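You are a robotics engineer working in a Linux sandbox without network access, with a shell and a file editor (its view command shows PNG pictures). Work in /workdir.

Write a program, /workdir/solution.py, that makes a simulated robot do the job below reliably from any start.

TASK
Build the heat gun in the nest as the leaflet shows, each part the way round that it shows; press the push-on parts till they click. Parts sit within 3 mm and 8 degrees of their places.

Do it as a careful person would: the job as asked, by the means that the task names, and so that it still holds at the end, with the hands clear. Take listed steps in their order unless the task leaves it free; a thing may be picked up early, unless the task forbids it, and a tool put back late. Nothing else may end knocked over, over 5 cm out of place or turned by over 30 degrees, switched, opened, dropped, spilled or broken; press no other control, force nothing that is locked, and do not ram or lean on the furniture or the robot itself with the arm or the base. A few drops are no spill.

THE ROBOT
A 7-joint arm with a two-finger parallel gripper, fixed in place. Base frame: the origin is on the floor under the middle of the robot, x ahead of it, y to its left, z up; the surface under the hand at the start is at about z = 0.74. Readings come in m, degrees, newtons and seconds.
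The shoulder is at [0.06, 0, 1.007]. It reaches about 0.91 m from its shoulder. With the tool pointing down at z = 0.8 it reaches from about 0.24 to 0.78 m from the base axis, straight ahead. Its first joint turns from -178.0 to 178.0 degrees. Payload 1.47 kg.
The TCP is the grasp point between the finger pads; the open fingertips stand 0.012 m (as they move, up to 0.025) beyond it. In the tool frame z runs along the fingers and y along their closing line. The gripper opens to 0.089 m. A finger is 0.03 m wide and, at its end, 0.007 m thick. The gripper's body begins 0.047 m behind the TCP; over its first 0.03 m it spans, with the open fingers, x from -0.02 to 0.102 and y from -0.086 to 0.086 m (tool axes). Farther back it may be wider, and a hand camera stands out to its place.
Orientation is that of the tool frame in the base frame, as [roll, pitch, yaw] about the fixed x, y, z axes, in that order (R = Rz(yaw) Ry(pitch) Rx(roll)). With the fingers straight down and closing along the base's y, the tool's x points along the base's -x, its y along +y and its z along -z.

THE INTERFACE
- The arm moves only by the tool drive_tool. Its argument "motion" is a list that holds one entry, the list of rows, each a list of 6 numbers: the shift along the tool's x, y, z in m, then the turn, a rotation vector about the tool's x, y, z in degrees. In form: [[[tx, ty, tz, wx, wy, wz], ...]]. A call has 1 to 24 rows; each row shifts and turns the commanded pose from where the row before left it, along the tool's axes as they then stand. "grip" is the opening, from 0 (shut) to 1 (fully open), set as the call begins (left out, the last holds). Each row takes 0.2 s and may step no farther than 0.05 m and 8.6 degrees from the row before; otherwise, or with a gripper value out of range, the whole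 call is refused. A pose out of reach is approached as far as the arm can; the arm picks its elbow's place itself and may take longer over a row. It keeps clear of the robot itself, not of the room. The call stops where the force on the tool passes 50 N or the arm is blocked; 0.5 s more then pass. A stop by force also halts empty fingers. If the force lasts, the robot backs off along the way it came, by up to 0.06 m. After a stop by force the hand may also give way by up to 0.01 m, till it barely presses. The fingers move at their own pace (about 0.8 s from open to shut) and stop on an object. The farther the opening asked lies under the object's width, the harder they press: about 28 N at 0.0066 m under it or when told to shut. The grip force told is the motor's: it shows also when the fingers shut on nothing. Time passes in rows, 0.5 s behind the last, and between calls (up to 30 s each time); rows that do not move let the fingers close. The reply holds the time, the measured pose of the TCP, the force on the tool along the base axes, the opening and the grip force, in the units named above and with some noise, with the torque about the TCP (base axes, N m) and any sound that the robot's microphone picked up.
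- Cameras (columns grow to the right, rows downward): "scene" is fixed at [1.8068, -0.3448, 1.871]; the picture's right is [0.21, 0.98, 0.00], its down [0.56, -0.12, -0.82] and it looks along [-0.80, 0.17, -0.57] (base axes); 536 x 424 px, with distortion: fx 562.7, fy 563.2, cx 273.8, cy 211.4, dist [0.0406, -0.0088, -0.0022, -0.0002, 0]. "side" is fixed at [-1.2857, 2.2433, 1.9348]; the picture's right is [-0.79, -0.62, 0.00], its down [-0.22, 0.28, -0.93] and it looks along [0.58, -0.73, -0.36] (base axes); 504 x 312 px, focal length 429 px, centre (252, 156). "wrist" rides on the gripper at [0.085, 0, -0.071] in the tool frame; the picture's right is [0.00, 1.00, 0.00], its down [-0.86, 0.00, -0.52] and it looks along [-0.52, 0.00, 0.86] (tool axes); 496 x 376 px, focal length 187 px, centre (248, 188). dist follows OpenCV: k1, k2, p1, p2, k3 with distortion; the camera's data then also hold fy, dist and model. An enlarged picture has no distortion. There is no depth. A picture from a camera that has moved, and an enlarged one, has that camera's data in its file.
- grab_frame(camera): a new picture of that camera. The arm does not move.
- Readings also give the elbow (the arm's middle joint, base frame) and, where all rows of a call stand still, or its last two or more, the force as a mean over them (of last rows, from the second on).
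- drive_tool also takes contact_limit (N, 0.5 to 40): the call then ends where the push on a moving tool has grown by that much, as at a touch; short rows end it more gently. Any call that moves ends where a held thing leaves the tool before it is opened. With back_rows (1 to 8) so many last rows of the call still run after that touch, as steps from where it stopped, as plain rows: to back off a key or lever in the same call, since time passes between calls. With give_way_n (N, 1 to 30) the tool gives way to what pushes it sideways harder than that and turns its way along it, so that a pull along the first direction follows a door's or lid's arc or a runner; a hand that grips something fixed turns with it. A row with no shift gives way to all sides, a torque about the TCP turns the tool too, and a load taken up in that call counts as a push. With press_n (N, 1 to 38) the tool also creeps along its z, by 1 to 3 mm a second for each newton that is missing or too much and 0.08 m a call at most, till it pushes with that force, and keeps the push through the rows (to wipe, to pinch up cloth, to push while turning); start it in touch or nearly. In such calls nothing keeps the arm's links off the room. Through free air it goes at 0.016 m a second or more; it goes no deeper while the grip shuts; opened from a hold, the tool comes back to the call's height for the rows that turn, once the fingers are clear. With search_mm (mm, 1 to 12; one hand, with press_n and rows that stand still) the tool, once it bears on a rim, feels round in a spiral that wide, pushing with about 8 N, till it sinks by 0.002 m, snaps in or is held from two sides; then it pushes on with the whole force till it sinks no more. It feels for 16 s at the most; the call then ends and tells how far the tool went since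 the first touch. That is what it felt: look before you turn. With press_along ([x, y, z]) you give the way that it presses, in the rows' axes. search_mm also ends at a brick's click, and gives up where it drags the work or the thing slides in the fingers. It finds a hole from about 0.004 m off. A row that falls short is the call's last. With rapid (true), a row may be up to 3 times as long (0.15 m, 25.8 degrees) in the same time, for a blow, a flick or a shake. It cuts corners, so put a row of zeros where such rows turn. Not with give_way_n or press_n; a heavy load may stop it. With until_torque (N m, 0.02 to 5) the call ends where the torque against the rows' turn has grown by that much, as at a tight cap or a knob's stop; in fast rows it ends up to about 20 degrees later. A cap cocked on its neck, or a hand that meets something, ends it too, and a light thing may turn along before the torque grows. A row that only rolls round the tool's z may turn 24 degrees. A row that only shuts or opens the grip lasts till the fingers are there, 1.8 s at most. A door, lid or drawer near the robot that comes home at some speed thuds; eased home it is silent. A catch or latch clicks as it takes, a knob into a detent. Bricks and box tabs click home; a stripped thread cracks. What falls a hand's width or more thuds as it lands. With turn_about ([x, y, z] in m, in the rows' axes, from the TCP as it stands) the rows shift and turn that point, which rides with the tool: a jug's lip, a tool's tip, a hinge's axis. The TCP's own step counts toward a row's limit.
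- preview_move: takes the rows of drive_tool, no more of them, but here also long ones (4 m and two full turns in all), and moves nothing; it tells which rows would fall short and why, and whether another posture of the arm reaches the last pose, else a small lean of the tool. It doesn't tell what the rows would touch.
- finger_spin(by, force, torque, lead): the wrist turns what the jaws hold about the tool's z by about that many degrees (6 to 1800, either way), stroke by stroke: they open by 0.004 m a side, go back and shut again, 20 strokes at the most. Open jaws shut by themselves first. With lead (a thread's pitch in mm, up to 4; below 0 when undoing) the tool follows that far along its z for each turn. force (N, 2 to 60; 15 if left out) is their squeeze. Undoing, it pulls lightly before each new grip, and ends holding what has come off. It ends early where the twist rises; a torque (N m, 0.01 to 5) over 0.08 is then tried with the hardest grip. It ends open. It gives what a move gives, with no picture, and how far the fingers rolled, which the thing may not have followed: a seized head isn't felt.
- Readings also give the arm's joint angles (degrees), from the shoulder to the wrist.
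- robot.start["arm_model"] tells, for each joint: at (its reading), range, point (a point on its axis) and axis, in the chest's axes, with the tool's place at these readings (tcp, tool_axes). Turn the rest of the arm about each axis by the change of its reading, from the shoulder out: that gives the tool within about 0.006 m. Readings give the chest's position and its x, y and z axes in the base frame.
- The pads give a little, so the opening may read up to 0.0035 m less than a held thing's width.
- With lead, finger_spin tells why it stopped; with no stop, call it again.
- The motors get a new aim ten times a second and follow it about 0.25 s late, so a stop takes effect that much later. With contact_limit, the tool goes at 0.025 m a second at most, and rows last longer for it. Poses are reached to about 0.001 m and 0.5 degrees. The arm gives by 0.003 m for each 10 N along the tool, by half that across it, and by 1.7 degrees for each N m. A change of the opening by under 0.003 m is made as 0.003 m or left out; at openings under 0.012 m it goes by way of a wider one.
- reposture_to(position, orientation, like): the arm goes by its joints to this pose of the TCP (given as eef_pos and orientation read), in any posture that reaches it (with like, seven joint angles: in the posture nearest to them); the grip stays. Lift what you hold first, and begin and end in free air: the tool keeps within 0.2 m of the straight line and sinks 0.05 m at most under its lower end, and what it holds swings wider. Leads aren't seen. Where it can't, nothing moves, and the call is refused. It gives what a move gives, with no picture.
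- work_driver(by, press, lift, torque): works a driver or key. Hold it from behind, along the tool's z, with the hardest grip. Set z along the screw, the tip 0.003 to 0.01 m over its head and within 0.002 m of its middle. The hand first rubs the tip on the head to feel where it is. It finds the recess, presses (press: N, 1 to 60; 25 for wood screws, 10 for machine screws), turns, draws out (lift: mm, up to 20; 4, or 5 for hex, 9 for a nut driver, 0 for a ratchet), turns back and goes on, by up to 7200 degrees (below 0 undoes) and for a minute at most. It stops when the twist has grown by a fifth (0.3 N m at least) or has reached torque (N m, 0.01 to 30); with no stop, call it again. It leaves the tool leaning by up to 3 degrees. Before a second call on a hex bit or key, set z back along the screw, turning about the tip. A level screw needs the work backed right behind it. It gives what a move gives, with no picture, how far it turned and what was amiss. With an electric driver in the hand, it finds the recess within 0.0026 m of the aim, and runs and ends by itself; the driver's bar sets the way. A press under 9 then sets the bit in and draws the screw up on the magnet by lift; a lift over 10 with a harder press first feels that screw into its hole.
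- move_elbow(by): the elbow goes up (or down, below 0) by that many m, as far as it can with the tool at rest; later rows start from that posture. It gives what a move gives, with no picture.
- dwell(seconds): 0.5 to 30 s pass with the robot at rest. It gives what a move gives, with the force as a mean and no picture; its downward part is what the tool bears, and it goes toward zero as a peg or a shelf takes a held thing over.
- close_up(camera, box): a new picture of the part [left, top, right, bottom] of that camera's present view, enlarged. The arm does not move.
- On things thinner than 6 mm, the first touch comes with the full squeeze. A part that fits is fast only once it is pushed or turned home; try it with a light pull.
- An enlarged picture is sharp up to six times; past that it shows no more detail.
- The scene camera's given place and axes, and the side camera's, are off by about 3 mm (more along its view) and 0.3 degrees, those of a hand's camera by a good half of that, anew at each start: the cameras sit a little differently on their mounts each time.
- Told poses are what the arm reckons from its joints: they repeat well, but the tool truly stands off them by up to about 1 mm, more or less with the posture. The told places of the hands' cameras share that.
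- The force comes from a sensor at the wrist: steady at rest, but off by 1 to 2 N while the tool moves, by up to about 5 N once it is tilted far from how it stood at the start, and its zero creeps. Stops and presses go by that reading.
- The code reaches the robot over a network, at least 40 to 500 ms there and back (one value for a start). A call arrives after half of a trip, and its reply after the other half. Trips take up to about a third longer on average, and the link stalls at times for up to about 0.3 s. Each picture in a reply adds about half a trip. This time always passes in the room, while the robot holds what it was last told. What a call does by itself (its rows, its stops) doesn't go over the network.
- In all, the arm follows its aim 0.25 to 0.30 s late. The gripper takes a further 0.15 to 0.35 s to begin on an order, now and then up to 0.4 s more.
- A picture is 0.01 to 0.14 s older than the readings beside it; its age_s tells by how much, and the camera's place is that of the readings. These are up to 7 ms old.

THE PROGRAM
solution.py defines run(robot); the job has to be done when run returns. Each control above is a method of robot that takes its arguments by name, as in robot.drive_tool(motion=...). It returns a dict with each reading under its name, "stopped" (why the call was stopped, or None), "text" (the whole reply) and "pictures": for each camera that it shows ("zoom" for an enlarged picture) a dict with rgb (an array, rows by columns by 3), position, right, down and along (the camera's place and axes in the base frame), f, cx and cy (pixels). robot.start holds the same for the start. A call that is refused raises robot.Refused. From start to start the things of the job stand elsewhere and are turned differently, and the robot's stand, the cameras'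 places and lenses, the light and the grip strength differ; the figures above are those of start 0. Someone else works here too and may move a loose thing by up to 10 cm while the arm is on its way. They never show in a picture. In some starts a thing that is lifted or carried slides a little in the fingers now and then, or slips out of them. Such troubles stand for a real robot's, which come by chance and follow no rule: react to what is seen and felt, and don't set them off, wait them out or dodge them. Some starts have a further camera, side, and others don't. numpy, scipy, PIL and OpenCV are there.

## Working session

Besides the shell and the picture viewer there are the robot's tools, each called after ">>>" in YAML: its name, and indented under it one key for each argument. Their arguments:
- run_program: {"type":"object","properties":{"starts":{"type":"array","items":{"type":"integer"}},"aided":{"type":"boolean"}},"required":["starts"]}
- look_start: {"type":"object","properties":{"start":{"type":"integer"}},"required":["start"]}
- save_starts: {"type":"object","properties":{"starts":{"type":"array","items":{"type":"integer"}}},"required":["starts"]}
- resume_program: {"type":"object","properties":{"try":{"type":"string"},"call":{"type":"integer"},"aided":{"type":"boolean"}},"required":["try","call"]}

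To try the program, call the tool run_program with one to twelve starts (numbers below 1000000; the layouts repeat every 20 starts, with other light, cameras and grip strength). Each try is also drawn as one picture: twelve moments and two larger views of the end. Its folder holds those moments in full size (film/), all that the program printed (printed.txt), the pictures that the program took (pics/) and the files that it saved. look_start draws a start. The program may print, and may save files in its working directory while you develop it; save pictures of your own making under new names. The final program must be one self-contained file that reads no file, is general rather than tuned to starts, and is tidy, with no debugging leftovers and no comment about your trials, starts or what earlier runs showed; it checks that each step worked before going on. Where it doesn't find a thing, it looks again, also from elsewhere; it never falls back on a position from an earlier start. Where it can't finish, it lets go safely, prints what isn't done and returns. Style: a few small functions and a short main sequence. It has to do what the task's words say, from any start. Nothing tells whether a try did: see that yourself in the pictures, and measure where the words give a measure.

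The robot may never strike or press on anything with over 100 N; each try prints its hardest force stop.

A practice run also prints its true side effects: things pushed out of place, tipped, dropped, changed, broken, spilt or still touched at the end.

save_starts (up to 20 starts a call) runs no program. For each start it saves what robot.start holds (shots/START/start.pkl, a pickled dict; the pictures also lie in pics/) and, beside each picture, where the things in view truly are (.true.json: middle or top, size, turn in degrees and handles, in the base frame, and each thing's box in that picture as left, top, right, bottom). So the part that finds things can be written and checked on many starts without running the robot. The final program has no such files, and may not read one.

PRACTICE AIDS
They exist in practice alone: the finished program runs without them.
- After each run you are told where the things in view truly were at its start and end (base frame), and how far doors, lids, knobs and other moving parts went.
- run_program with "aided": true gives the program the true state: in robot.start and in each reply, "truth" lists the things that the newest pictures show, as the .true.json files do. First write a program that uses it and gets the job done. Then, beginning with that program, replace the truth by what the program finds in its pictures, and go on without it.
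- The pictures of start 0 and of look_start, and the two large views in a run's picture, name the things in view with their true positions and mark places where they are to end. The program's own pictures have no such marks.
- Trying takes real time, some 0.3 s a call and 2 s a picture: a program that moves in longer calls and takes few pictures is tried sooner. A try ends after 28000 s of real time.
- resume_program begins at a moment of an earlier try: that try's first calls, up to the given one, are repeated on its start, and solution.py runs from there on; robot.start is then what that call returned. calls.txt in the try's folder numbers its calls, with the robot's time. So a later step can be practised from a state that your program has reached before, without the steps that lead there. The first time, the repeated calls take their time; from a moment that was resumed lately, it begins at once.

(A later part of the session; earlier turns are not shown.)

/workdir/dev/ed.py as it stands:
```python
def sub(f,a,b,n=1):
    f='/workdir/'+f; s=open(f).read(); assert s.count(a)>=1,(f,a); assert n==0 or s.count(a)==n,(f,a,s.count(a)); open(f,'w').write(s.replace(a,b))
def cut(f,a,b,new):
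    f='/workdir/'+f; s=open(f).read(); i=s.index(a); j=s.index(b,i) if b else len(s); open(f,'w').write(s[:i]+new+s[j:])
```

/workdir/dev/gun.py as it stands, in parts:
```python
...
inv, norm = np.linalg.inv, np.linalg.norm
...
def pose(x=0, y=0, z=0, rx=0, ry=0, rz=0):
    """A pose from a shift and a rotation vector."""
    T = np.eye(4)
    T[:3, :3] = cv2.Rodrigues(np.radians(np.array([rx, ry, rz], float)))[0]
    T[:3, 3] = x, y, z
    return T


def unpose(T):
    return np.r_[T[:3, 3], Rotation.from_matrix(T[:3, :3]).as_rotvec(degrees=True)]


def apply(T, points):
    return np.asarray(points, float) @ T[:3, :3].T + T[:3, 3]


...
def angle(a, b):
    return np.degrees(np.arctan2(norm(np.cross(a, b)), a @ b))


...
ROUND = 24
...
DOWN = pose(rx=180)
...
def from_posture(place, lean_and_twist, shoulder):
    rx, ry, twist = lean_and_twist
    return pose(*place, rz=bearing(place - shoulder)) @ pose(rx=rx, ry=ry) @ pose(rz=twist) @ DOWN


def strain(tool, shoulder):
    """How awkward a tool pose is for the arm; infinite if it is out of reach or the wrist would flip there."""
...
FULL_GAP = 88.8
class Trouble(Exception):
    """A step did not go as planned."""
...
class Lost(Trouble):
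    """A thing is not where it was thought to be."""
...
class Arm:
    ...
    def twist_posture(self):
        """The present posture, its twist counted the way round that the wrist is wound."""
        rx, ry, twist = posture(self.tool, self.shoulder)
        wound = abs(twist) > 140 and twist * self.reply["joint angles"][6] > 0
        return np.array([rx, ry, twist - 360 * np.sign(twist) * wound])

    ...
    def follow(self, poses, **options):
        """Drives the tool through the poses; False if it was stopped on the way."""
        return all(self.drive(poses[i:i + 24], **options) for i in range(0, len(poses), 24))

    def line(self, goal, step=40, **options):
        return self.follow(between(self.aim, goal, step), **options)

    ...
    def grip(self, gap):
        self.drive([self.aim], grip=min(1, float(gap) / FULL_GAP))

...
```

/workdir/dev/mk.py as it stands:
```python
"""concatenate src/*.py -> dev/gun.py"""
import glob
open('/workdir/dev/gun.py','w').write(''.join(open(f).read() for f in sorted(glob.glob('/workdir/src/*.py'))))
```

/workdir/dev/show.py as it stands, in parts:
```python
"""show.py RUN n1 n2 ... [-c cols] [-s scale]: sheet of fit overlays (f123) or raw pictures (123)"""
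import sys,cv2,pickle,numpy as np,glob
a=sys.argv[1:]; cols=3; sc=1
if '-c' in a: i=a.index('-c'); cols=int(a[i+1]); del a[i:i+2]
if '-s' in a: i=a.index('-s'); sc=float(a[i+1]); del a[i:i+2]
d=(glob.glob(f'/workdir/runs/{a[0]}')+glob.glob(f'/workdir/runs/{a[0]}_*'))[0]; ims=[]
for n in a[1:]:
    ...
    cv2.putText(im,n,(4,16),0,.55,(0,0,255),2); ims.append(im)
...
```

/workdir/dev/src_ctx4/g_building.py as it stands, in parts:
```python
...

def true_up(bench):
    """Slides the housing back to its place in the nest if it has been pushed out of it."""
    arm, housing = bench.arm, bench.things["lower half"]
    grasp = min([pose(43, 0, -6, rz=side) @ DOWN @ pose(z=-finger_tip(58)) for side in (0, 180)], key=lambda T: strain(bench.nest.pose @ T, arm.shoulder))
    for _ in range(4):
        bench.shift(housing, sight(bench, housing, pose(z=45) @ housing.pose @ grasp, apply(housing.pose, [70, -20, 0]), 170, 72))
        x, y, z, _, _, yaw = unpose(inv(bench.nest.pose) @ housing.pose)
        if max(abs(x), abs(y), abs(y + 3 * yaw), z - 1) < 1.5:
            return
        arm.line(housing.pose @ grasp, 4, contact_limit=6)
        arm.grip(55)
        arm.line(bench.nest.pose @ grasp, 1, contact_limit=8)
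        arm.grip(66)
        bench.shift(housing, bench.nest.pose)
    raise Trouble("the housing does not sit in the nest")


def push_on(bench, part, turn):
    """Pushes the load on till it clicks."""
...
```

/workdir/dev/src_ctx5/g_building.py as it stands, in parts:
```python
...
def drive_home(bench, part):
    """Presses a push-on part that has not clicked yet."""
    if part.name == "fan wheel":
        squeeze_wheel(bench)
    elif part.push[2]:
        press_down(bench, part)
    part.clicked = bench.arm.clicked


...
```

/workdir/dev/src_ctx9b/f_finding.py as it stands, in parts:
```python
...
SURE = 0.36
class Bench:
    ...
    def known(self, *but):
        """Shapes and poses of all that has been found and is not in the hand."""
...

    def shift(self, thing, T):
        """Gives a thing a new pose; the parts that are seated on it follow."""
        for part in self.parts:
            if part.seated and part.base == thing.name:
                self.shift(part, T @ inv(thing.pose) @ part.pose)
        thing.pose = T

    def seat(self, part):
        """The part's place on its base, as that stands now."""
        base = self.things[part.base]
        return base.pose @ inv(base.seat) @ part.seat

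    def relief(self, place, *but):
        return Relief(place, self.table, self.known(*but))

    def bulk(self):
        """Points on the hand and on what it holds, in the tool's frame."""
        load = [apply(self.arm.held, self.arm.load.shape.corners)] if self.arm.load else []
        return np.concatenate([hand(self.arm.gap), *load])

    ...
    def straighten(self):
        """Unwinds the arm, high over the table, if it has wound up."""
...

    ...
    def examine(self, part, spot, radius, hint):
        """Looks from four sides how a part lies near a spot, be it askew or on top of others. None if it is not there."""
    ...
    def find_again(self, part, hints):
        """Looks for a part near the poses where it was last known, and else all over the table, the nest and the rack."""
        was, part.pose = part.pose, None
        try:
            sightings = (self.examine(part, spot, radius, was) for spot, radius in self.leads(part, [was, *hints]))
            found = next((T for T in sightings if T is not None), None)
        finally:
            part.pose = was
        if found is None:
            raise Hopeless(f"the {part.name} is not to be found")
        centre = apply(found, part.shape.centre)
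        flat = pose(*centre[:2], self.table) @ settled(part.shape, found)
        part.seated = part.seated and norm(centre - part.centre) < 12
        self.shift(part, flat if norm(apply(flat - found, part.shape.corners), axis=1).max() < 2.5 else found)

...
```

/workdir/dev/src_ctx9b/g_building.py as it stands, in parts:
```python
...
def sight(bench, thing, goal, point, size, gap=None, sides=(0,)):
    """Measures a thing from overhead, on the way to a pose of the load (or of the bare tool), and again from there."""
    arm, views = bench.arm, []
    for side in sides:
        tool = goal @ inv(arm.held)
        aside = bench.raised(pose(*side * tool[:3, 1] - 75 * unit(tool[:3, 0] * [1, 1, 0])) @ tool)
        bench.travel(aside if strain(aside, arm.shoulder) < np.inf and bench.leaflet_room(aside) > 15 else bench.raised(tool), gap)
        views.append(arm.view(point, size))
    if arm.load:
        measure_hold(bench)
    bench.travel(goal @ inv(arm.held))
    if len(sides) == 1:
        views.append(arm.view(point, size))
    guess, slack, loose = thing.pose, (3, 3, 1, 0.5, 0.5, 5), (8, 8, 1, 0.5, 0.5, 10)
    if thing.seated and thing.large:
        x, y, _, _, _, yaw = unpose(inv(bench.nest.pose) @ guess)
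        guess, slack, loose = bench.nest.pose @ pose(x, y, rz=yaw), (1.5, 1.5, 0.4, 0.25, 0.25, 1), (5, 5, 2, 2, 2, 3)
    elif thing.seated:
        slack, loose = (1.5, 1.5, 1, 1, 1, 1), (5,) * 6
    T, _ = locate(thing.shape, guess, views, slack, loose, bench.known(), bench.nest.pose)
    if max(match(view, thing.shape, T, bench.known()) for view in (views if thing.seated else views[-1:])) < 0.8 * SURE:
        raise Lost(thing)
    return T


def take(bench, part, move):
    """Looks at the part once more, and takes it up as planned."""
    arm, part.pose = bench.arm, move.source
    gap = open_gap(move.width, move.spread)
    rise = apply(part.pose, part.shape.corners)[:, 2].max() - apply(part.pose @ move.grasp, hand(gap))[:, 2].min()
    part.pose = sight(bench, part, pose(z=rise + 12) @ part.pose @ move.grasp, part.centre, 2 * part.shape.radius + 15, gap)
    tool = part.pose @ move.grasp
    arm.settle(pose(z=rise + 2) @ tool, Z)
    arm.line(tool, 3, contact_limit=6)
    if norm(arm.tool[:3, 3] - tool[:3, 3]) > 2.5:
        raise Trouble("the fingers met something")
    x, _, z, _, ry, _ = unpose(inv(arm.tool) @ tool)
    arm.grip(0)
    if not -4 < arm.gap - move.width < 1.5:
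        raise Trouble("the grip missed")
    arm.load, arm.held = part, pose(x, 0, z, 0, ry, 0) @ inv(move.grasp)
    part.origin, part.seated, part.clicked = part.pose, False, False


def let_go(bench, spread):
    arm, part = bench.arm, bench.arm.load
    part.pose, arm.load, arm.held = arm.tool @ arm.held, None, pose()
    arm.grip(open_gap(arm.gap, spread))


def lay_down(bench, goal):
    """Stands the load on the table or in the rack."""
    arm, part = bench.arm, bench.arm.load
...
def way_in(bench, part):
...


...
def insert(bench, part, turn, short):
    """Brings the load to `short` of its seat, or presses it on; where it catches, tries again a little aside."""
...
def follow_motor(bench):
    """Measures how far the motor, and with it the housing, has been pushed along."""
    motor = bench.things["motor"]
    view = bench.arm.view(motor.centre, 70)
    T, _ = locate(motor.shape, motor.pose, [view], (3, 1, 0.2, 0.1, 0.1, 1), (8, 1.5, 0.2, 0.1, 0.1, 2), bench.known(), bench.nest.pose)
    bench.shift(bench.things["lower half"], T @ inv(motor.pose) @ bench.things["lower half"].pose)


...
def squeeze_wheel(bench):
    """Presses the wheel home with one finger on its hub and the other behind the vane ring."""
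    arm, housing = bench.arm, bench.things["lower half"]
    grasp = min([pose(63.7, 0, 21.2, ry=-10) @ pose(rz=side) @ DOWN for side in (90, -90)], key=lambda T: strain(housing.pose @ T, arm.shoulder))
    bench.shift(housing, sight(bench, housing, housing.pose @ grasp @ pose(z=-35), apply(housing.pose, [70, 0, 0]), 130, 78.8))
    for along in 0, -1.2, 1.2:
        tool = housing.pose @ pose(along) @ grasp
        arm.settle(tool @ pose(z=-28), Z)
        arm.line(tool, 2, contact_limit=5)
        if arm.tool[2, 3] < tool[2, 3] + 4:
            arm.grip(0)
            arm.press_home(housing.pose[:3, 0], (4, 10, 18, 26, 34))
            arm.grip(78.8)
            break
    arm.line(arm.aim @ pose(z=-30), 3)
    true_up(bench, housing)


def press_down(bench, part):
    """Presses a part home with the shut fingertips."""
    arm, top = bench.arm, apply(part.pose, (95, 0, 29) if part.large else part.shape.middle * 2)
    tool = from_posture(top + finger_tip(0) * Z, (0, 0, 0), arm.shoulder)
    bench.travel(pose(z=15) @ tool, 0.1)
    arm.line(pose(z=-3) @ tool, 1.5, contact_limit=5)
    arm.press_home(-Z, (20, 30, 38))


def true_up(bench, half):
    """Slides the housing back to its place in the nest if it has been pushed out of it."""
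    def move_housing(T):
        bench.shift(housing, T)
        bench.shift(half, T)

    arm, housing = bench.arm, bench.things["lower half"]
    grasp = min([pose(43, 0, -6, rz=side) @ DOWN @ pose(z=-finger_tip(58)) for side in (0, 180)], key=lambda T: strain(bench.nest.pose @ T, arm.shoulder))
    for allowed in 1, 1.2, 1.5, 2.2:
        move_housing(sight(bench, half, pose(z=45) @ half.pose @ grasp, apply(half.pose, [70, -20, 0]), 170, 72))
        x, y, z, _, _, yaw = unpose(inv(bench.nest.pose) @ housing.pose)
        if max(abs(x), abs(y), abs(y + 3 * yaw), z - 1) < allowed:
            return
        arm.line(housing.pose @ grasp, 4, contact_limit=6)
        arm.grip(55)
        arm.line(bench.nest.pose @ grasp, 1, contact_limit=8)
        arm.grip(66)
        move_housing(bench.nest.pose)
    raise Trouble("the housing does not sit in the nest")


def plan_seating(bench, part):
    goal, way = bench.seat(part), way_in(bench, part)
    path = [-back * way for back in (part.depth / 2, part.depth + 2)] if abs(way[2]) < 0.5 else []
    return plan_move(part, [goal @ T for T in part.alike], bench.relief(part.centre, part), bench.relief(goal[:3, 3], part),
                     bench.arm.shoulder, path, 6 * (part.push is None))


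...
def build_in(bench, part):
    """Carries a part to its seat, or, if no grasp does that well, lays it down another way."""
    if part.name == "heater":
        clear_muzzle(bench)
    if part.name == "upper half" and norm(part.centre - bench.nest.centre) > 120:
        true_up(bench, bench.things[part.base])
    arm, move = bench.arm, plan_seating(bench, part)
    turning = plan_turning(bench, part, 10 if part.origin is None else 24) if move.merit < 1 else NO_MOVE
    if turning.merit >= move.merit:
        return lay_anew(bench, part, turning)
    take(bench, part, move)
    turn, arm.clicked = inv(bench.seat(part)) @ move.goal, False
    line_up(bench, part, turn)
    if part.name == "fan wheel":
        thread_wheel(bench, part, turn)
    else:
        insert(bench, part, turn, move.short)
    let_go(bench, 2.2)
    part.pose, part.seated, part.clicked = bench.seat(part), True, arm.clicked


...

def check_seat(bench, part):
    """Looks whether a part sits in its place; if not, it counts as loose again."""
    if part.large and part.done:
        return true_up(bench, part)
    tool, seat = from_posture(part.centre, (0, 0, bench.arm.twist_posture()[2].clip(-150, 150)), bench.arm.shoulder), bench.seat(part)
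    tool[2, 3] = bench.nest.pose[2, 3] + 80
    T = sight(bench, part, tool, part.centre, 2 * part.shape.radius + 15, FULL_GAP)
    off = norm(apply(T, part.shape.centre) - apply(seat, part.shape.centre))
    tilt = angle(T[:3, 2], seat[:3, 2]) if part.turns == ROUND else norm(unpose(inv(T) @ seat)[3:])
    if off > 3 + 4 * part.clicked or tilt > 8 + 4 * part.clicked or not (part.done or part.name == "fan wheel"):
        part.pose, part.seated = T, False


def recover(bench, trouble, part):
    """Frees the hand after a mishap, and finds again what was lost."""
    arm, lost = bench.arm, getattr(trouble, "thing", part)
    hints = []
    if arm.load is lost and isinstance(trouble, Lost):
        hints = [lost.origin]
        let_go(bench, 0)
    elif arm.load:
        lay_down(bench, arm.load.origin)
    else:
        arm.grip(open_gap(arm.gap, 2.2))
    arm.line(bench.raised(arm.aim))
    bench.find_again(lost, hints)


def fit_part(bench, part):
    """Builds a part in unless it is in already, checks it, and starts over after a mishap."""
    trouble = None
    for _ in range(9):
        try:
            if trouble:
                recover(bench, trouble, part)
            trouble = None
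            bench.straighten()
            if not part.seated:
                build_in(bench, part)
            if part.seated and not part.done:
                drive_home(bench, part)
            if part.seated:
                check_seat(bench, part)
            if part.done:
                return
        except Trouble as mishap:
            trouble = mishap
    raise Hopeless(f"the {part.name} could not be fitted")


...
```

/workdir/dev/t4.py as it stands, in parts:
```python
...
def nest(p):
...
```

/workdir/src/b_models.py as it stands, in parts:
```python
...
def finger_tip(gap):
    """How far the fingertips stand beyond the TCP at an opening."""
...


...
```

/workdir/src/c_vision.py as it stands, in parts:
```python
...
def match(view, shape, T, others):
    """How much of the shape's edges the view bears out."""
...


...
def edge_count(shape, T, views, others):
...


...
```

```bash
cd /workdir && awk '/> build_in heater/{c++} c>=1' runs/041_start50/log.txt | grep -v "lack(gun)" | head -75 | cut -c1-200; python dev/show.py 041_start50 f145 f147 -c 2 -s 1.3
```

```text
 > build_in heater
  > clear_muzzle 
   > plan_turning motor
    plan motor 0.7s merit 14.8 w27.6 spread 6.0 short 0.0 tip [289.2 -156.5 -49.2] z [-0.00 -0.01 -1.00] x [0.13 0.99 -0.01] pick [0 0 -3] place [0 -0 12]
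   > lay_anew motor
    > take motor
     > sight motor
      #111 t322 19r [-140.1 137.2 -10.0] {'grip': 0.446} -> [599.9 -106.2 866.4] F[0.2 0.4 0.0] M[-0.05 0.03 -0.01] J[-11 5 0 52] g39.2/0 
      #113 t325 8r [74.9 -0.2 35.0]  -> [672.5 -124.4 831.5] F[0.4 0.5 0.0] M[-0.06 0.05 -0.01] J[-10 7 -1 56] g39.2/0 
      fit motor [112, 114] [-0.08 -0.13 0.56 -0.24 0.03 0.73] score 0.69 [0.64 0.73]
     #115 t327 4r [-0.1 0.2 9.5]  -> [672.2 -125.1 821.6] F[0.3 0.5 -0.1] M[-0.06 0.05 -0.01] J[-9 7 -1 55] g39.2/0 
     #116 t331 17r [0.2 -0.1 50.0] {'contact_limit': 6} -> [672.2 -125.0 772.2] F[0.1 0.5 0.0] M[-0.07 0.00 0.00] J[-9 8 -2 50] g39.2/0 
     #117 t333 1r [0.0 -0.0 0.0] {'grip': 0.0} -> [672.1 -125.0 772.4] F[0.1 0.6 0.0] M[-0.08 0.02 -0.01] J[-9 8 -2 50] g27.2/28 
    > lay_down 
     #118 t338 24r [-204.7 56.0 -34.7]  -> [459.2 -139.5 808.0] F[0.3 0.6 -1.0] M[-0.09 0.03 -0.01] J[-12 2 -13 35] g27.2/28 
     #119 t340 1r [0.3 0.1 1.2]  -> [460.4 -140.1 806.8] F[0.3 0.7 -0.7] M[-0.10 0.03 -0.02] J[-12 3 -14 35] g27.2/28 
     > measure_hold 
      fit motor [120] [-0.67 0.00 0.32 0.09 -0.43 0.02] score 0.67 [0.69]
     #121 t344 13r [0.4 -0.1 36.2] {'contact_limit': 2.5} -> [460.2 -140.1 772.5] F[0.1 0.4 0.2] M[-0.05 0.02 -0.01] J[-11 5 -15 29] g27.2/28 stopped in row 13: the force on the tool changed by as muc
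     #122 t346 1r [0.0 0.0 0.0] {'grip': 0.43} -> [460.2 -140.1 772.5] F[0.1 0.6 0.1] M[-0.08 0.00 -0.01] J[-11 5 -15 29] g38.0/0 
  > plan_seating heater
   plan heater 5.7s merit 4.1 w34.9 spread 6.0 short 0.0 tip [238.9 0.7 -15.6] z [0.17 -0.01 -0.99] x [0.99 0.00 0.17] pick [0 -18 -57] place [-10 -2 -81]
  > take heater
   > sight heater
    #123 t356 18r [302.4 -29.5 -61.4] {'grip': 0.528} -> [708.6 -345.2 879.5] F[0.3 0.4 -0.2] M[-0.08 0.02 -0.07] J[-21 18 53 47] g47.2/0 
    #125 t359 7r [66.5 13.8 52.9]  -> [708.1 -420.2 836.7] F[-0.3 0.3 0.3] M[-0.05 -0.07 -0.05] J[-18 20 48 51] g47.2/0 
    fit heater [124, 126] [-1.22 -2.06 0.41 0.30 0.34 0.31] score 0.65 [0.69 0.61]
   #127 t361 4r [-3.1 4.0 8.7]  -> [706.7 -418.4 826.5] F[0.2 0.4 0.0] M[-0.06 0.00 -0.06] J[-18 21 47 49] g47.2/0 
   #128 t363 3r [-0.0 -0.2 -0.2]  -> [706.9 -418.0 827.1] F[0.3 0.5 -0.3] M[-0.08 0.00 -0.07] J[-18 21 47 49] g47.2/0 
   #129 t367 16r [-7.2 11.9 43.0] {'contact_limit': 6} -> [707.9 -417.7 782.1] F[0.7 0.7 1.6] M[-0.09 0.08 -0.05] J[-17 21 47 45] g46.8/0 
   #130 t369 1r [0.0 0.0 0.0] {'grip': 0.0} -> [707.4 -418.4 780.9] F[-0.9 0.5 -0.1] M[-0.12 -0.02 -0.04] J[-17 22 47 44] g34.4/28 
  > line_up heater
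   > sight lower half
    #131 t375 24r [-140.9 -22.0 -84.6]  -> [707.8 -265.1 849.2] F[0.1 0.4 -0.9] M[-0.12 -0.01 -0.05] J[-21 16 60 48] g34.4/27 
    #132 t380 24r [-241.3 82.1 -36.3]  -> [624.8 -20.8 846.6] F[0.2 0.3 -1.0] M[-0.10 0.00 -0.03] J[-26 3 88 50] g34.4/28 
    #133 t382 5r [-5.6 7.7 -34.9]  -> [617.3 -9.8 880.1] F[0.2 0.6 -0.9] M[-0.15 0.01 -0.02] J[-27 1 90 55] g34.4/27 
    > measure_hold 
     fit heater [135] [-0.22 -0.04 -1.54 0.01 -1.15 0.13] score 0.63 [0.63]
    #136 t387 12r [65.9 0.2 58.2]  -> [616.6 -85.8 835.2] F[0.1 0.5 -0.5] M[-0.13 -0.01 -0.02] J[-28 3 83 47] g34.4/28 
    fit lower half [134, 137] [0.77 1.53 0.27 -0.06 -0.04 -0.46] score 0.44 [0.44 0.40]
   housing at [0.8 2.7 0.2 -0.1 -0.0 -0.4]
   > measure_hold 
    fit heater [138] [-1.30 -0.04 -1.07 -0.01 -1.21 -0.14] score 0.66 [0.66]
  > insert heater
   #139 t392 2r [1.1 -0.1 3.7]  -> [617.3 -86.6 830.7] F[0.1 0.6 -0.9] M[-0.15 -0.01 -0.02] J[-28 2 85 46] g34.4/28 
   #140 t393 3r [0.2 0.1 -0.2]  -> [617.2 -86.8 831.0] F[-0.1 0.5 -1.0] M[-0.15 -0.03 -0.02] J[-28 2 85 46] g34.4/28 
   #141 t394 3r [0.1 0.1 -0.1]  -> [616.9 -86.9 831.1] F[0.4 0.4 -0.9] M[-0.13 0.03 -0.04] J[-29 1 85 46] g34.4/28 
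   #142 t399 17r [-5.2 -0.0 24.0] {'contact_limit': 5} -> [617.5 -87.4 807.4] F[-0.4 0.1 0.9] M[0.08 -0.01 0.03] J[-28 2 84 43] g34.4/28 
  #143 t400 1r [0.0 -0.0 0.0] {'grip': 0.437} -> [617.2 -87.4 806.6] F[0.1 0.4 -0.2] M[-0.08 0.00 -0.03] J[-28 2 84 43] g39.2/0 
 > check_seat heater
  > sight heater
   #144 t403 9r [-119.2 1.8 -85.7] {'grip': 1} -> [610.5 48.3 875.4] F[0.2 0.6 0.1] M[-0.08 0.02 -0.01] J[-21 9 83 54] g88.4/0 
   #146 t406 7r [75.1 0.1 0.1]  -> [617.7 -26.6 875.0] F[0.0 0.3 -0.1] M[-0.04 0.00 -0.02] J[-25 12 74 55] g88.4/0 
   fit heater [145, 147] [1.44 -0.14 -3.77 -2.57 1.08 0.04] score 0.66 [0.62 0.69]
 > build_in heater
  > clear_muzzle 
  > plan_seating heater
   plan heater 1.2s merit 12.5 w34.9 spread 6.0 short 0.0 tip [213.0 1.3 -11.7] z [0.00 -0.00 -1.00] x [1.00 -0.01 0.00] pick [1 2 -84] place [-0 -0 -84]
  > take heater
   > sight heater
    #148 t412 6r [-36.1 -3.4 12.7] {'grip': 0.528} -> [618.5 10.1 863.0] F[0.1 0.3 0.0] M[-0.04 0.02 -0.02] J[-24 14 82 57] g47.2/0 
    #150 t414 7r [75.3 -0.3 10.1]  -> [617.5 -66.2 851.8] F[0.2 0.4 -0.1] M[-0.05 0.01 -0.01] J[-25 15 74 56] g47.2/0 
    fit heater [149, 151] [-0.41 0.00 0.22 0.18 -0.19 0.02] score 0.68 [0.69 0.66]
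   #152 t417 4r [-0.6 -0.4 9.7]  -> [618.1 -64.8 842.3] F[0.3 0.4 -0.1] M[-0.06 0.04 -0.01] J[-25 15 74 55] g47.2/0 
   #153 t420 13r [0.5 -1.2 36.9] {'contact_limit': 6} -> [617.8 -64.8 805.8] F[0.0 0.7 0.0] M[-0.10 0.01 -0.01] J[-24 17 73 50] g47.2/0 
   #154 t422 1r [0.0 0.0 0.0] {'grip': 0.0} -> [617.7 -64.8 805.9] F[0.1 0.5 0.0] M[-0.08 0.02 -0.01] J[-24 17 73 50] g34.0/28 
  > line_up heater
   > sight lower half
    #155 t426 13r [-76.7 2.1 -77.6]  -> [617.8 11.9 882.9] F[0.3 0.6 -1.0] M[-0.11 0.03 -0.02] J[-25 11 84 56] g34.0/28 
    > measure_hold 
     fit heater [157] [-0.77 -0.01 -0.69 -0.39 0.36 -0.03] score 0.66 [0.66]
    #158 t431 11r [75.8 0.4 44.4]  -> [617.3 -64.5 838.8] F[0.3 0.5 -0.8] M[-0.10 0.04 -0.03] J[-25 15 74 49] g34.0/28 
    fit lower half [156, 159] [1.19 -0.75 -1.73 -0.31 0.55 -0.01] score 0.59 [0.58 0.62]
   housing at [2.2 2.1 -1.2 -0.3 0.6 -0.4]
   > measure_hold 
```

View /workdir/v/a.png

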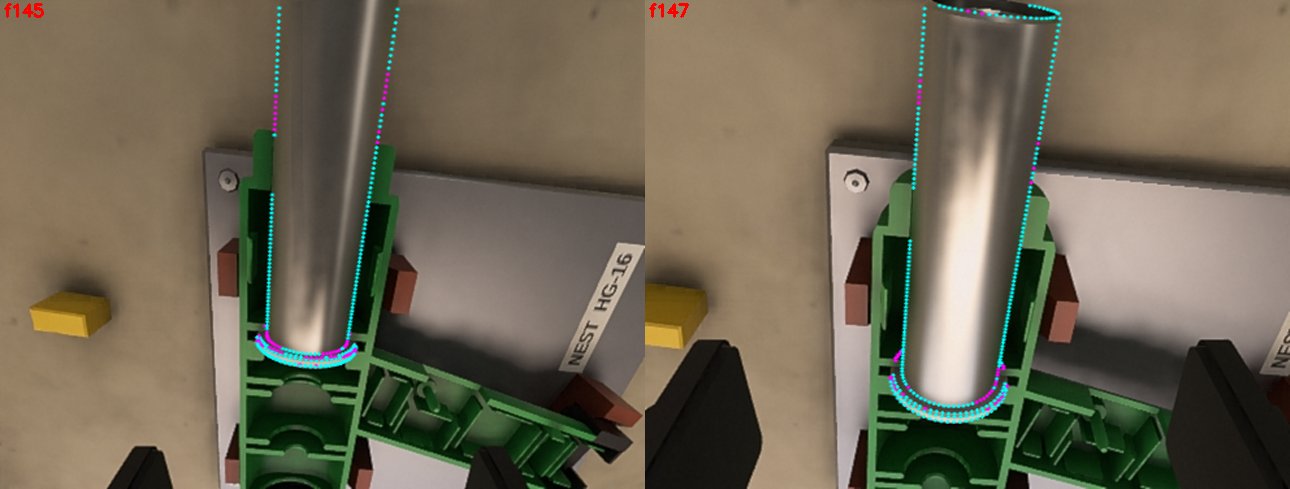

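```bash
cd /workdir && grep -n "check_seat cutout" runs/045_start67/log.txt; awk '/> check_seat cutout/{c++} c>=2' runs/045_start67/log.txt | grep -v "lack(gun)" | head -40 | cut -c1-220; python dev/show.py 045_start67 f490 f492 f494 f496 -c 2 -s 1.2
```

```text
685: > check_seat cutout
887: > check_seat cutout
 > check_seat cutout
  > sight cutout
   #489 t1126 8r [-87.3 61.2 0.3]  -> [518.1 -111.4 873.0] F[0.0 -0.4 -0.3] M[0.05 0.00 0.02] J[-36 7 -104 48] g88.7/0 
   #491 t1128 7r [75.2 -0.1 -0.1]  -> [523.8 -36.1 873.2] F[-0.1 -0.4 -0.4] M[0.06 -0.02 0.02] J[-32 5 -93 48] g88.7/0 
   fit cutout [490, 492] [-1.92 0.18 2.54 -0.54 1.14 -0.02] score 0.60 [0.55 0.71]
 > build_in cutout
  > plan_seating cutout
   plan cutout 3.6s merit 2.5 w24 spread 6.0 short 1.7 tip [84.4 -45.9 7.6] z [-0.17 -0.62 -0.77] x [0.20 0.74 -0.64] pick [8 40 -10] place [7 39 -10]
  > take cutout
   > sight cutout
    #493 t1139 20r [-29.5 -43.1 16.7] {'grip': 0.405} -> [462.5 -18.8 876.6] F[-0.1 -0.8 -0.7] M[0.07 0.03 -0.08] J[-40 20 -7 99] g35.5/0 
    #495 t1142 7r [75.2 -0.3 -27.8]  -> [534.9 -38.2 848.9] F[0.2 -1.2 -1.6] M[0.13 0.14 -0.12] J[-37 26 -9 106] g35.5/0 
    fit cutout [494, 496] [0.71 -0.59 -0.45 0.05 -0.02 -0.31] score 0.75 [0.77 0.00]
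    !! sight the cutout is not where it was
   !! take the cutout is not where it was
  !! build_in the cutout is not where it was
 > recover 
  #497 t1143 1r [0.0 0.0 0.0] {'grip': 0.449} -> [534.8 -37.9 849.0] F[0.1 -0.9 -1.1] M[0.10 0.09 -0.09] J[-37 25 -9 106] g39.5/0 
  #498 t1144 1r [-18.1 -0.5 -21.1]  -> [535.7 -37.5 877.6] F[-0.1 -0.6 -0.8] M[0.06 0.03 -0.06] J[-37 24 -8 109] g39.5/0 
  #499 t1148 10r [-90.5 7.4 28.1] {'grip': 1} -> [439.3 -27.2 887.6] F[0.3 -0.5 -0.4] M[0.07 0.04 0.02] J[-46 -14 12 50] g88.7/0 
  > examine cutout [541 153 754] r48
   #501 t1154 24r [-80.4 -134.8 -17.9]  -> [539.0 148.9 904.3] F[0.0 -0.6 -0.4] M[0.09 -0.01 0.01] J[-37 9 128 56] g88.7/0 
   #502 t1154 2r [0.0 0.1 -0.3]  -> [539.0 149.0 904.7] F[-0.2 -0.7 -0.5] M[0.10 -0.03 0.01] J[-37 9 128 55] g88.7/0 
   #504 t1159 17r [-0.4 -6.3 -0.2]  -> [546.2 151.2 904.5] F[0.3 -1.0 -0.6] M[0.14 0.04 0.01] J[-26 6 40 55] g88.7/0 
   #506 t1163 17r [-0.6 -6.6 -0.3]  -> [543.2 157.6 905.5] F[0.1 -0.4 -1.0] M[0.05 0.00 0.01] J[-15 4 -47 55] g88.7/0 
   #508 t1167 17r [-0.4 -6.2 0.1]  -> [536.8 155.6 905.6] F[-0.5 -0.6 -0.3] M[0.09 -0.08 0.01] J[-5 1 -135 55] g88.7/0 
   tumbled cutout [503, 505, 507, 509] 2 0s score 0.00 False
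   tumbled cutout [503, 505, 507, 509] 26 21s score 0.12 ('[529.5 77.8 721.7]', 'tilt 57', '[0.56 0.62 0.54]')
  > examine cutout [524 -34 774] r65
   #510 t1200 11r [-98.6 -160.1 -16.7]  -> [520.7 -30.5 922.8] F[-0.4 -0.5 -0.3] M[0.07 -0.06 0.01] J[-15 0 -135 56] g88.7/0 
   #512 t1205 17r [-0.3 6.4 0.2]  -> [528.1 -31.5 922.8] F[-0.1 -0.9 -0.6] M[0.13 -0.02 0.01] J[-16 1 -45 56] g88.7/0 
   #514 t1209 17r [-0.7 6.2 0.2]  -> [527.3 -37.8 922.8] F[0.4 -0.4 -0.8] M[0.06 0.06 0.01] J[-17 1 44 56] g88.7/0 
   #516 t1213 17r [-0.4 6.2 0.2]  -> [520.1 -37.0 923.7] F[-0.1 -0.6 -0.2] M[0.08 -0.01 0.01] J[-18 0 134 56] g88.7/0 
   tumbled cutout [511, 513, 515, 517] 2 13s score 0.60 ('[524.2 -35.4 791.6]', 'tilt 0', '[0.00 0.00 1.00]')
   tumbled cutout [511, 513, 515, 517] 26 27s score 0.60 ('[524.2 -35.4 791.6]', 'tilt 0', '[0.00 0.00 1.00]')
   > examine cutout [524 -35 792] r15
    #518 t1245 6r [0.6 -1.1 50.5]  -> [520.5 -38.7 872.6] F[0.0 -0.8 -0.7] M[0.10 0.00 0.01] J[-18 2 133 48] g88.7/0 
    #520 t1250 17r [-0.4 -6.4 0.1]  -> [527.7 -39.6 872.9] F[0.1 -0.9 -0.6] M[0.13 0.01 0.01] J[-12 2 43 48] g88.7/0 
    #522 t1254 17r [-0.3 -6.7 0.2]  -> [528.1 -32.7 873.2] F[-0.2 -0.6 -0.5] M[0.08 -0.03 0.01] J[-6 1 -46 48] g88.7/0 
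    #524 t1258 17r [-0.1 -6.2 0.3]  -> [521.2 -31.3 873.3] F[0.1 -0.5 -0.3] M[0.06 0.02 0.01] J[-0 0 -135 48] g88.7/0 
```

View /workdir/v/a.png

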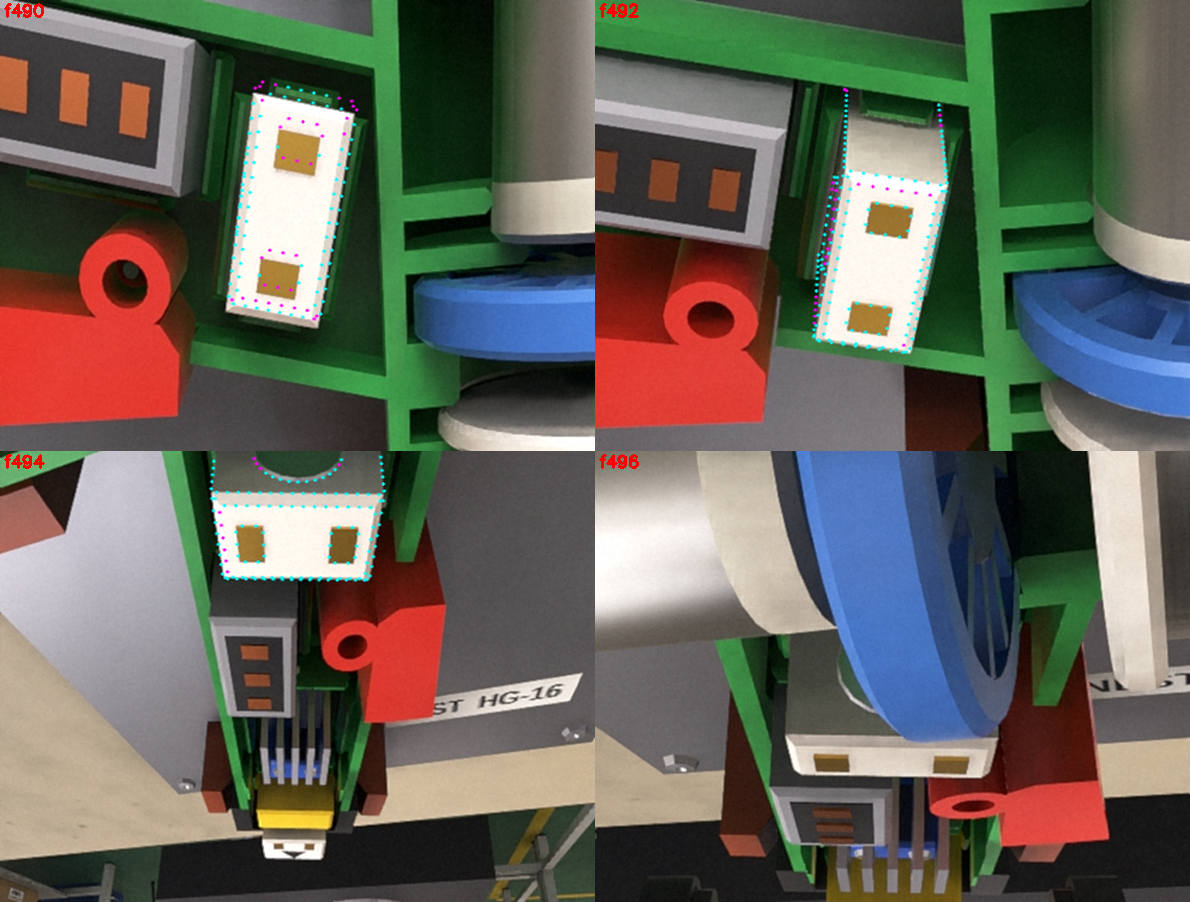

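```bash
cd /workdir && cat dev/ed.py; cat dev/wrapper.py; sed -n 150,200p dev/dbg.py; grep -hE "left the tool" runs/0[34]*/log.txt | cut -c1-60,120-260 | head -40
```

```text
def sub(f,a,b,n=1):
    f='/workdir/'+f; s=open(f).read(); assert s.count(a)>=1,(f,a); assert n==0 or s.count(a)==n,(f,a,s.count(a)); open(f,'w').write(s.replace(a,b))
def cut(f,a,b,new):
    f='/workdir/'+f; s=open(f).read(); i=s.index(a); j=s.index(b,i) if b else len(s); open(f,'w').write(s[:i]+new+s[j:])
import sys; sys.path.insert(0,'/workdir/dev')
from dbg import *
def run(robot): whole(robot)
    fp=gun.fit_part; seen=set()
    def fit_part(b,p):
        if p.name in seen: return
        seen.add(p.name); t=S['n']
        try: fp(b,p); P('RESULT',p.name,'ok',S['n']-t)
        except gun.Hopeless as e:
            P('RESULT',p.name,'FAILED',e)
            if p.name in ('lower half','heater','motor','upper half'): raise
            gun.stand_clear(b); del b.things[p.name]; b.parts.remove(p)
        S['watch']=None
    gun.fit_part=fit_part
    whole(R2())

def circle(b,middle,size,h=260):
    vs=[]
    for tw in (0,120,-120):
        tool=from_posture(np.r_[middle[:2],b.table],(0,0,tw),b.arm.shoulder)
        tool=pose(*(0.33*h*tool[:3,0]+h*Z))@tool@pose(*-CAMERA)
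        with suppress(gun.Trouble): b.travel(b.raised(tool),FULL_GAP)
        vs.append(b.arm.view(middle,size))
    return vs
def dropdata(robot):
    """practice only: drops parts over the nest and the rack and takes pictures of them"""
    seed=int(abs(robot.start['eef_pos'][0]*1e4)+abs(robot.start['eef_pos'][1]*1e5))+int(time.time())%1000
    rng=np.random.default_rng(seed); last={}
    cu=robot.close_up
    class R2:
        start=robot.start; Refused=robot.Refused
        def __getattr__(s,n): return getattr(robot,n)
        def close_up(s,**k):
            r=cu(**k)
            for t in r.get('truth') or []: last[t.get('name')]=t
            return r
    def run(r):
        b=gun.Bench(gun.Arm(r)); b.survey(); k=int(rng.choice([1,2,3,4,4,5]))
        for p in b.parts[:k]: gun.fit_part(b,p)
        rest=[p for p in b.parts[k:] if p.name!='upper half']; rng.shuffle(rest)
        rest=sorted(rest[:8],key=lambda p:p.name not in RACK_PLACES); out=[]
        for p in rest:
            try:
                b.straighten(); move=gun.plan_seating(b,p)
                if move.merit<-6: move=gun.plan_turning(b,p,10)
                gun.take(b,p,move); a=b.arm
                rack=rng.random()<(.7 if p.name in RACK_PLACES else .15)
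                spot=apply(b.rack.pose,[rng.uniform(-70,70),rng.uniform(-55,55),0]) if rack else apply(b.nest.pose,[rng.uniform(-15,175),rng.uniform(-180,45),0])
                T=(move.source if rack else move.goal)@inv(a.held); T=pose(*(np.r_[spot[:2],b.table]-apply(T@a.held,p.shape.centre)))@T
                T=b.raised(T,barely=rng.random()<.6); b.travel(pose(10,10)@T)
                a.load=None; a.drive([pose(5,5)@T,T],grip=min(1,(a.gap+10)/88.8)); a.held=pose(); p.pose=None
                a.line(b.raised(pose(z=30)@a.aim)); last.pop(TN.get(p.name,p.name),None)
                wide=circle(b,np.r_[spot[:2],b.table+25],280); t=last.get(TN.get(p.name,p.name))
                close=circle(b,np.array(t['centre'])*1000+rng.normal(0,3,3),2*p.shape.radius+40,200) if t and t['centre'][2]>.7 else []
   #513 t1079 10r [-0.0 0.5 4.0] {'contact_limit': 7} -> [4613 -1 33] g43.2/28 stopped in row 10: the held thing left the tool; the commanded pose is now the measured one
   #236 t574 13r [24.4 0.2 28.5] {'contact_limit': 2.5} -> [4 20 -14 92] g33.1/1 stopped in row 10: the held thing left the tool; the commanded pose is now the measured one
    #178 t459 24r [-248.0 -203.0 -222.3]  -> [407.3 -261.9 8/21 stopped in row 5: the held thing left the tool; the commanded pose is now the measured one
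    #210 t551 22r [65.1 -208.5 57.1]  -> [454.5 -498.7 875.73/2 stopped in row 5: the held thing left the tool; the commanded pose is now the measured one
    #246 t680 22r [-190.1 -250.1 -108.7]  -> [456.3 -147.2 90/22 heard: thud | stopped in row 12: the held thing left the tool; the commanded pose is now the measured one
    #197 t538 24r [128.8 -148.4 58.2]  -> [444.4 -211.6 878.2 stopped in row 24: the held thing left the tool; the commanded pose is now the measured one
    #222 t612 24r [78.0 -31.9 -21.6]  -> [450.3 -224.6 884.72 heard: thud | stopped in row 19: the held thing left the tool; the commanded pose is now the measured one
    #100 t269 24r [-13.1 -190.2 -56.4]  -> [439.1 -156.3 8391.3/0 stopped in row 5: the held thing left the tool; the commanded pose is now the measured one
#144 t367 11r [-7.1 -7.3 -58.6]  -> [613.4 -347.1 844.9] F[0ed in row 5: the held thing left the tool; the commanded pose is now the measured one
    #207 t572 24r [-40.9 -95.6 -123.5]  -> [494.2 -123.8 833/22 stopped in row 10: the held thing left the tool; the commanded pose is now the measured one
    #247 t687 24r [-132.7 95.6 -68.7]  -> [753.0 -245.7 810.3 stopped in row 9: the held thing left the tool; the commanded pose is now the measured one
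    #97 t273 24r [-28.7 -159.3 -60.4]  -> [412.5 -135.3 840..4/1 stopped in row 5: the held thing left the tool; the commanded pose is now the measured one
#376 t992 24r [12.7 -111.9 -29.1]  -> [452.6 -279.7 780.2] Fstopped in row 11: the held thing left the tool; the commanded pose is now the measured one
    #125 t294 24r [-227.6 7.2 -65.6]  -> [617.4 -264.0 840.9 stopped in row 4: the held thing left the tool; the commanded pose is now the measured one
    #346 t907 24r [-126.3 120.3 -75.1]  -> [308.8 294.1 836. stopped in row 6: the held thing left the tool; the commanded pose is now the measured one
   #637 t1522 24r [-255.9 -36.7 -92.5]  -> [549.9 453.6 833./2 stopped in row 9: the held thing left the tool; the commanded pose is now the measured one
    #108 t225 24r [-28.8 -174.8 -59.0]  -> [397.2 29.9 842.0.3/2 stopped in row 8: the held thing left the tool; the commanded pose is now the measured one
    #279 t695 24r [-77.6 -268.4 -52.8]  -> [579.5 306.0 811.0/22 stopped in row 7: the held thing left the tool; the commanded pose is now the measured one
    #668 t1624 13r [0.0 -120.1 0.8]  -> [522.5 192.3 880.9]  heard: thud | stopped in row 12: the held thing left the tool; the commanded pose is now the measured one
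    #203 t480 24r [-132.3 33.0 36.9]  -> [529.2 -108.6 836.96 stopped in row 16: the held thing left the tool; the commanded pose is now the measured one
    #644 t1459 24r [-13.5 -222.6 -69.6]  -> [461.6 -66.1 8390/22 stopped in row 7: the held thing left the tool; the commanded pose is now the measured one
    #699 t1603 24r [-161.8 -180.4 -37.4]  -> [459.2 -202.5 8g0.0/22 stopped in row 21: the held thing left the tool; the commanded pose is now the measured one
```

```bash
cd /workdir && cp -r src dev/src_ctx10a && cat > /tmp/e.py <<'E'
import sys; sys.path.insert(0,'/workdir/dev')
from ed import *
F,G='src/f_finding.py','src/g_building.py'
cut(F,'    def shift(self','    def relief(','''    def shift(self, thing, T):
        """Gives a thing a new pose; the parts that are seated on it follow."""
        thing.pose = T
        for part in self.parts:
            if part.seated and part.base == thing.name:
                self.shift(part, self.seat(part))

    def seat(self, part):
        """The part's place on its base, as that stands now."""
        base = self.things[part.base]
        return base.pose @ inv(base.seat) @ part.seat

    def sits(self, part, T, within):
        """Whether a pose lies within so many mm, and five more degrees, of the part's place."""
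        seats = [self.seat(part) @ U for U in part.alike]
        tilt = min(angle(T[:3, 2], seat[:3, 2]) if part.turns == ROUND else norm(unpose(inv(T) @ seat)[3:]) for seat in seats)
        return tilt < within + 5 and norm(apply(T - seats[0], part.shape.centre)) < within

''')
sub(F,'part.seated = part.seated and norm(centre - part.centre) < 12','part.seated = norm(centre - part.centre) < 12 if part.seated else part.push is None and self.sits(part, found, 3)')
sub(G,'''    if max(match(view, thing.shape, T, bench.known()) for view in (views if thing.seated else views[-1:])) < 0.8 * SURE:
''','''    views = [view for view in views if edge_count(thing.shape, T, [view], bench.known()) > 15] or views
    if max(match(view, thing.shape, T, bench.known()) for view in (views if thing.seated else views[-1:])) < 0.8 * SURE:
''')
sub(G,'''    part.origin, part.seated, part.clicked = part.pose, False, False
''','''    part.origin, part.seated, part.clicked = part.pose, False, False
    if part.push is not None:
        draw_off(bench, part)


def draw_off(bench, part):
    """Pulls the load straight off its base if it is part way on."""
    way, rest = way_in(bench, part), apply(bench.seat(part), part.shape.centre) - part.centre
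    if norm(np.cross(rest, way)) < 12 and -5 < rest @ way < part.depth:
        bench.arm.line(pose(*(rest @ way - part.depth - 2) * way) @ bench.arm.aim, 3, contact_limit=15)
''')
sub(G,'''    bench.shift(bench.things["lower half"], T @ inv(motor.pose) @ bench.things["lower half"].pose)
''','''    bench.shift(housing, T @ inv(motor.pose) @ housing.pose)
    motor.pose = T
''')
sub(G,'''    motor = bench.things["motor"]
''','''    motor, housing = bench.things["motor"], bench.things["lower half"]
''')
cut(G,'def true_up(','def plan_seating','''def true_up(bench):
    """Measures the housing, and slides it back to its place in the nest if it has been pushed out of it."""
    arm, housing, lid = bench.arm, bench.things["lower half"], bench.things["upper half"]
    grasp = min([pose(43, 0, -6, rz=side) @ DOWN @ pose(z=-finger_tip(58)) for side in (0, 180)], key=lambda T: strain(bench.nest.pose @ T, arm.shoulder))
    for allowed in 1, 1.2, 1.5, 2.2:
        bench.shift(housing, sight(bench, lid if lid.seated else housing, pose(z=45) @ housing.pose @ grasp, apply(housing.pose, [70, -20, 0]), 170, 72))
        x, y, z, _, _, yaw = unpose(inv(bench.nest.pose) @ housing.pose)
        if max(abs(x), abs(y), abs(y + 3 * yaw), z - 1) < allowed:
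            return
        arm.line(housing.pose @ grasp, 4, contact_limit=6)
        arm.grip(55)
        arm.line(bench.nest.pose @ grasp, 1, contact_limit=8)
        arm.grip(66)
        bench.shift(housing, bench.nest.pose)
    raise Trouble("the housing does not sit in the nest")


''')
sub(G,'    true_up(bench, housing)\n','    true_up(bench)\n')
sub(G,'        true_up(bench, bench.things[part.base])\n','        true_up(bench)\n')
sub(G,'''    part.pose, part.seated, part.clicked = bench.seat(part), True, arm.clicked
''','''    part.seated, part.clicked = True, arm.clicked
    bench.shift(part, bench.seat(part))
''')
sub(G,'''        else:
            press_down(bench, part)
''','''        elif part.push[2]:
            press_down(bench, part)
''')
cut(G,'def check_seat','def recover','''def check_seat(bench, part):
    """Looks whether a part sits in its place, and in doubt again from all sides. If it does not, it counts as loose again."""
    if part.large and part.done:
        return true_up(bench)
    tool = from_posture(part.centre, (0, 0, bench.arm.twist_posture()[2].clip(-150, 150)), bench.arm.shoulder)
    tool[2, 3] = bench.nest.pose[2, 3] + 80
    T, within = None, 3 + 3 * part.clicked
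    with suppress(Lost):
        T = sight(bench, part, tool, part.centre, 2 * part.shape.radius + 15, FULL_GAP)
    if part.done and (T is None or not bench.sits(part, T, within)):
        true_up(bench)
        T = bench.examine(part, part.centre, 15, part.pose)
    if T is None:
        raise Lost(part)
    if not bench.sits(part, T, within + 1) or not (part.done or part.name == "fan wheel"):
        part.pose, part.seated = T, False


''')
sub(G,'''            bench.straighten()
            if not part.seated:
''','''            if part.base != "nest" and not bench.things[part.base].done:
                fit_part(bench, bench.things[part.base])
            bench.straighten()
            if not part.seated:
''')
E
python /tmp/e.py && cat dev/mk.py && python -c "
import sys; sys.path.insert(0,'dev'); import mk, gun; print('ok')"
```

```text
"""concatenate src/*.py -> dev/gun.py"""
import glob
open('/workdir/dev/gun.py','w').write(''.join(open(f).read() for f in sorted(glob.glob('/workdir/src/*.py'))))
ok
```

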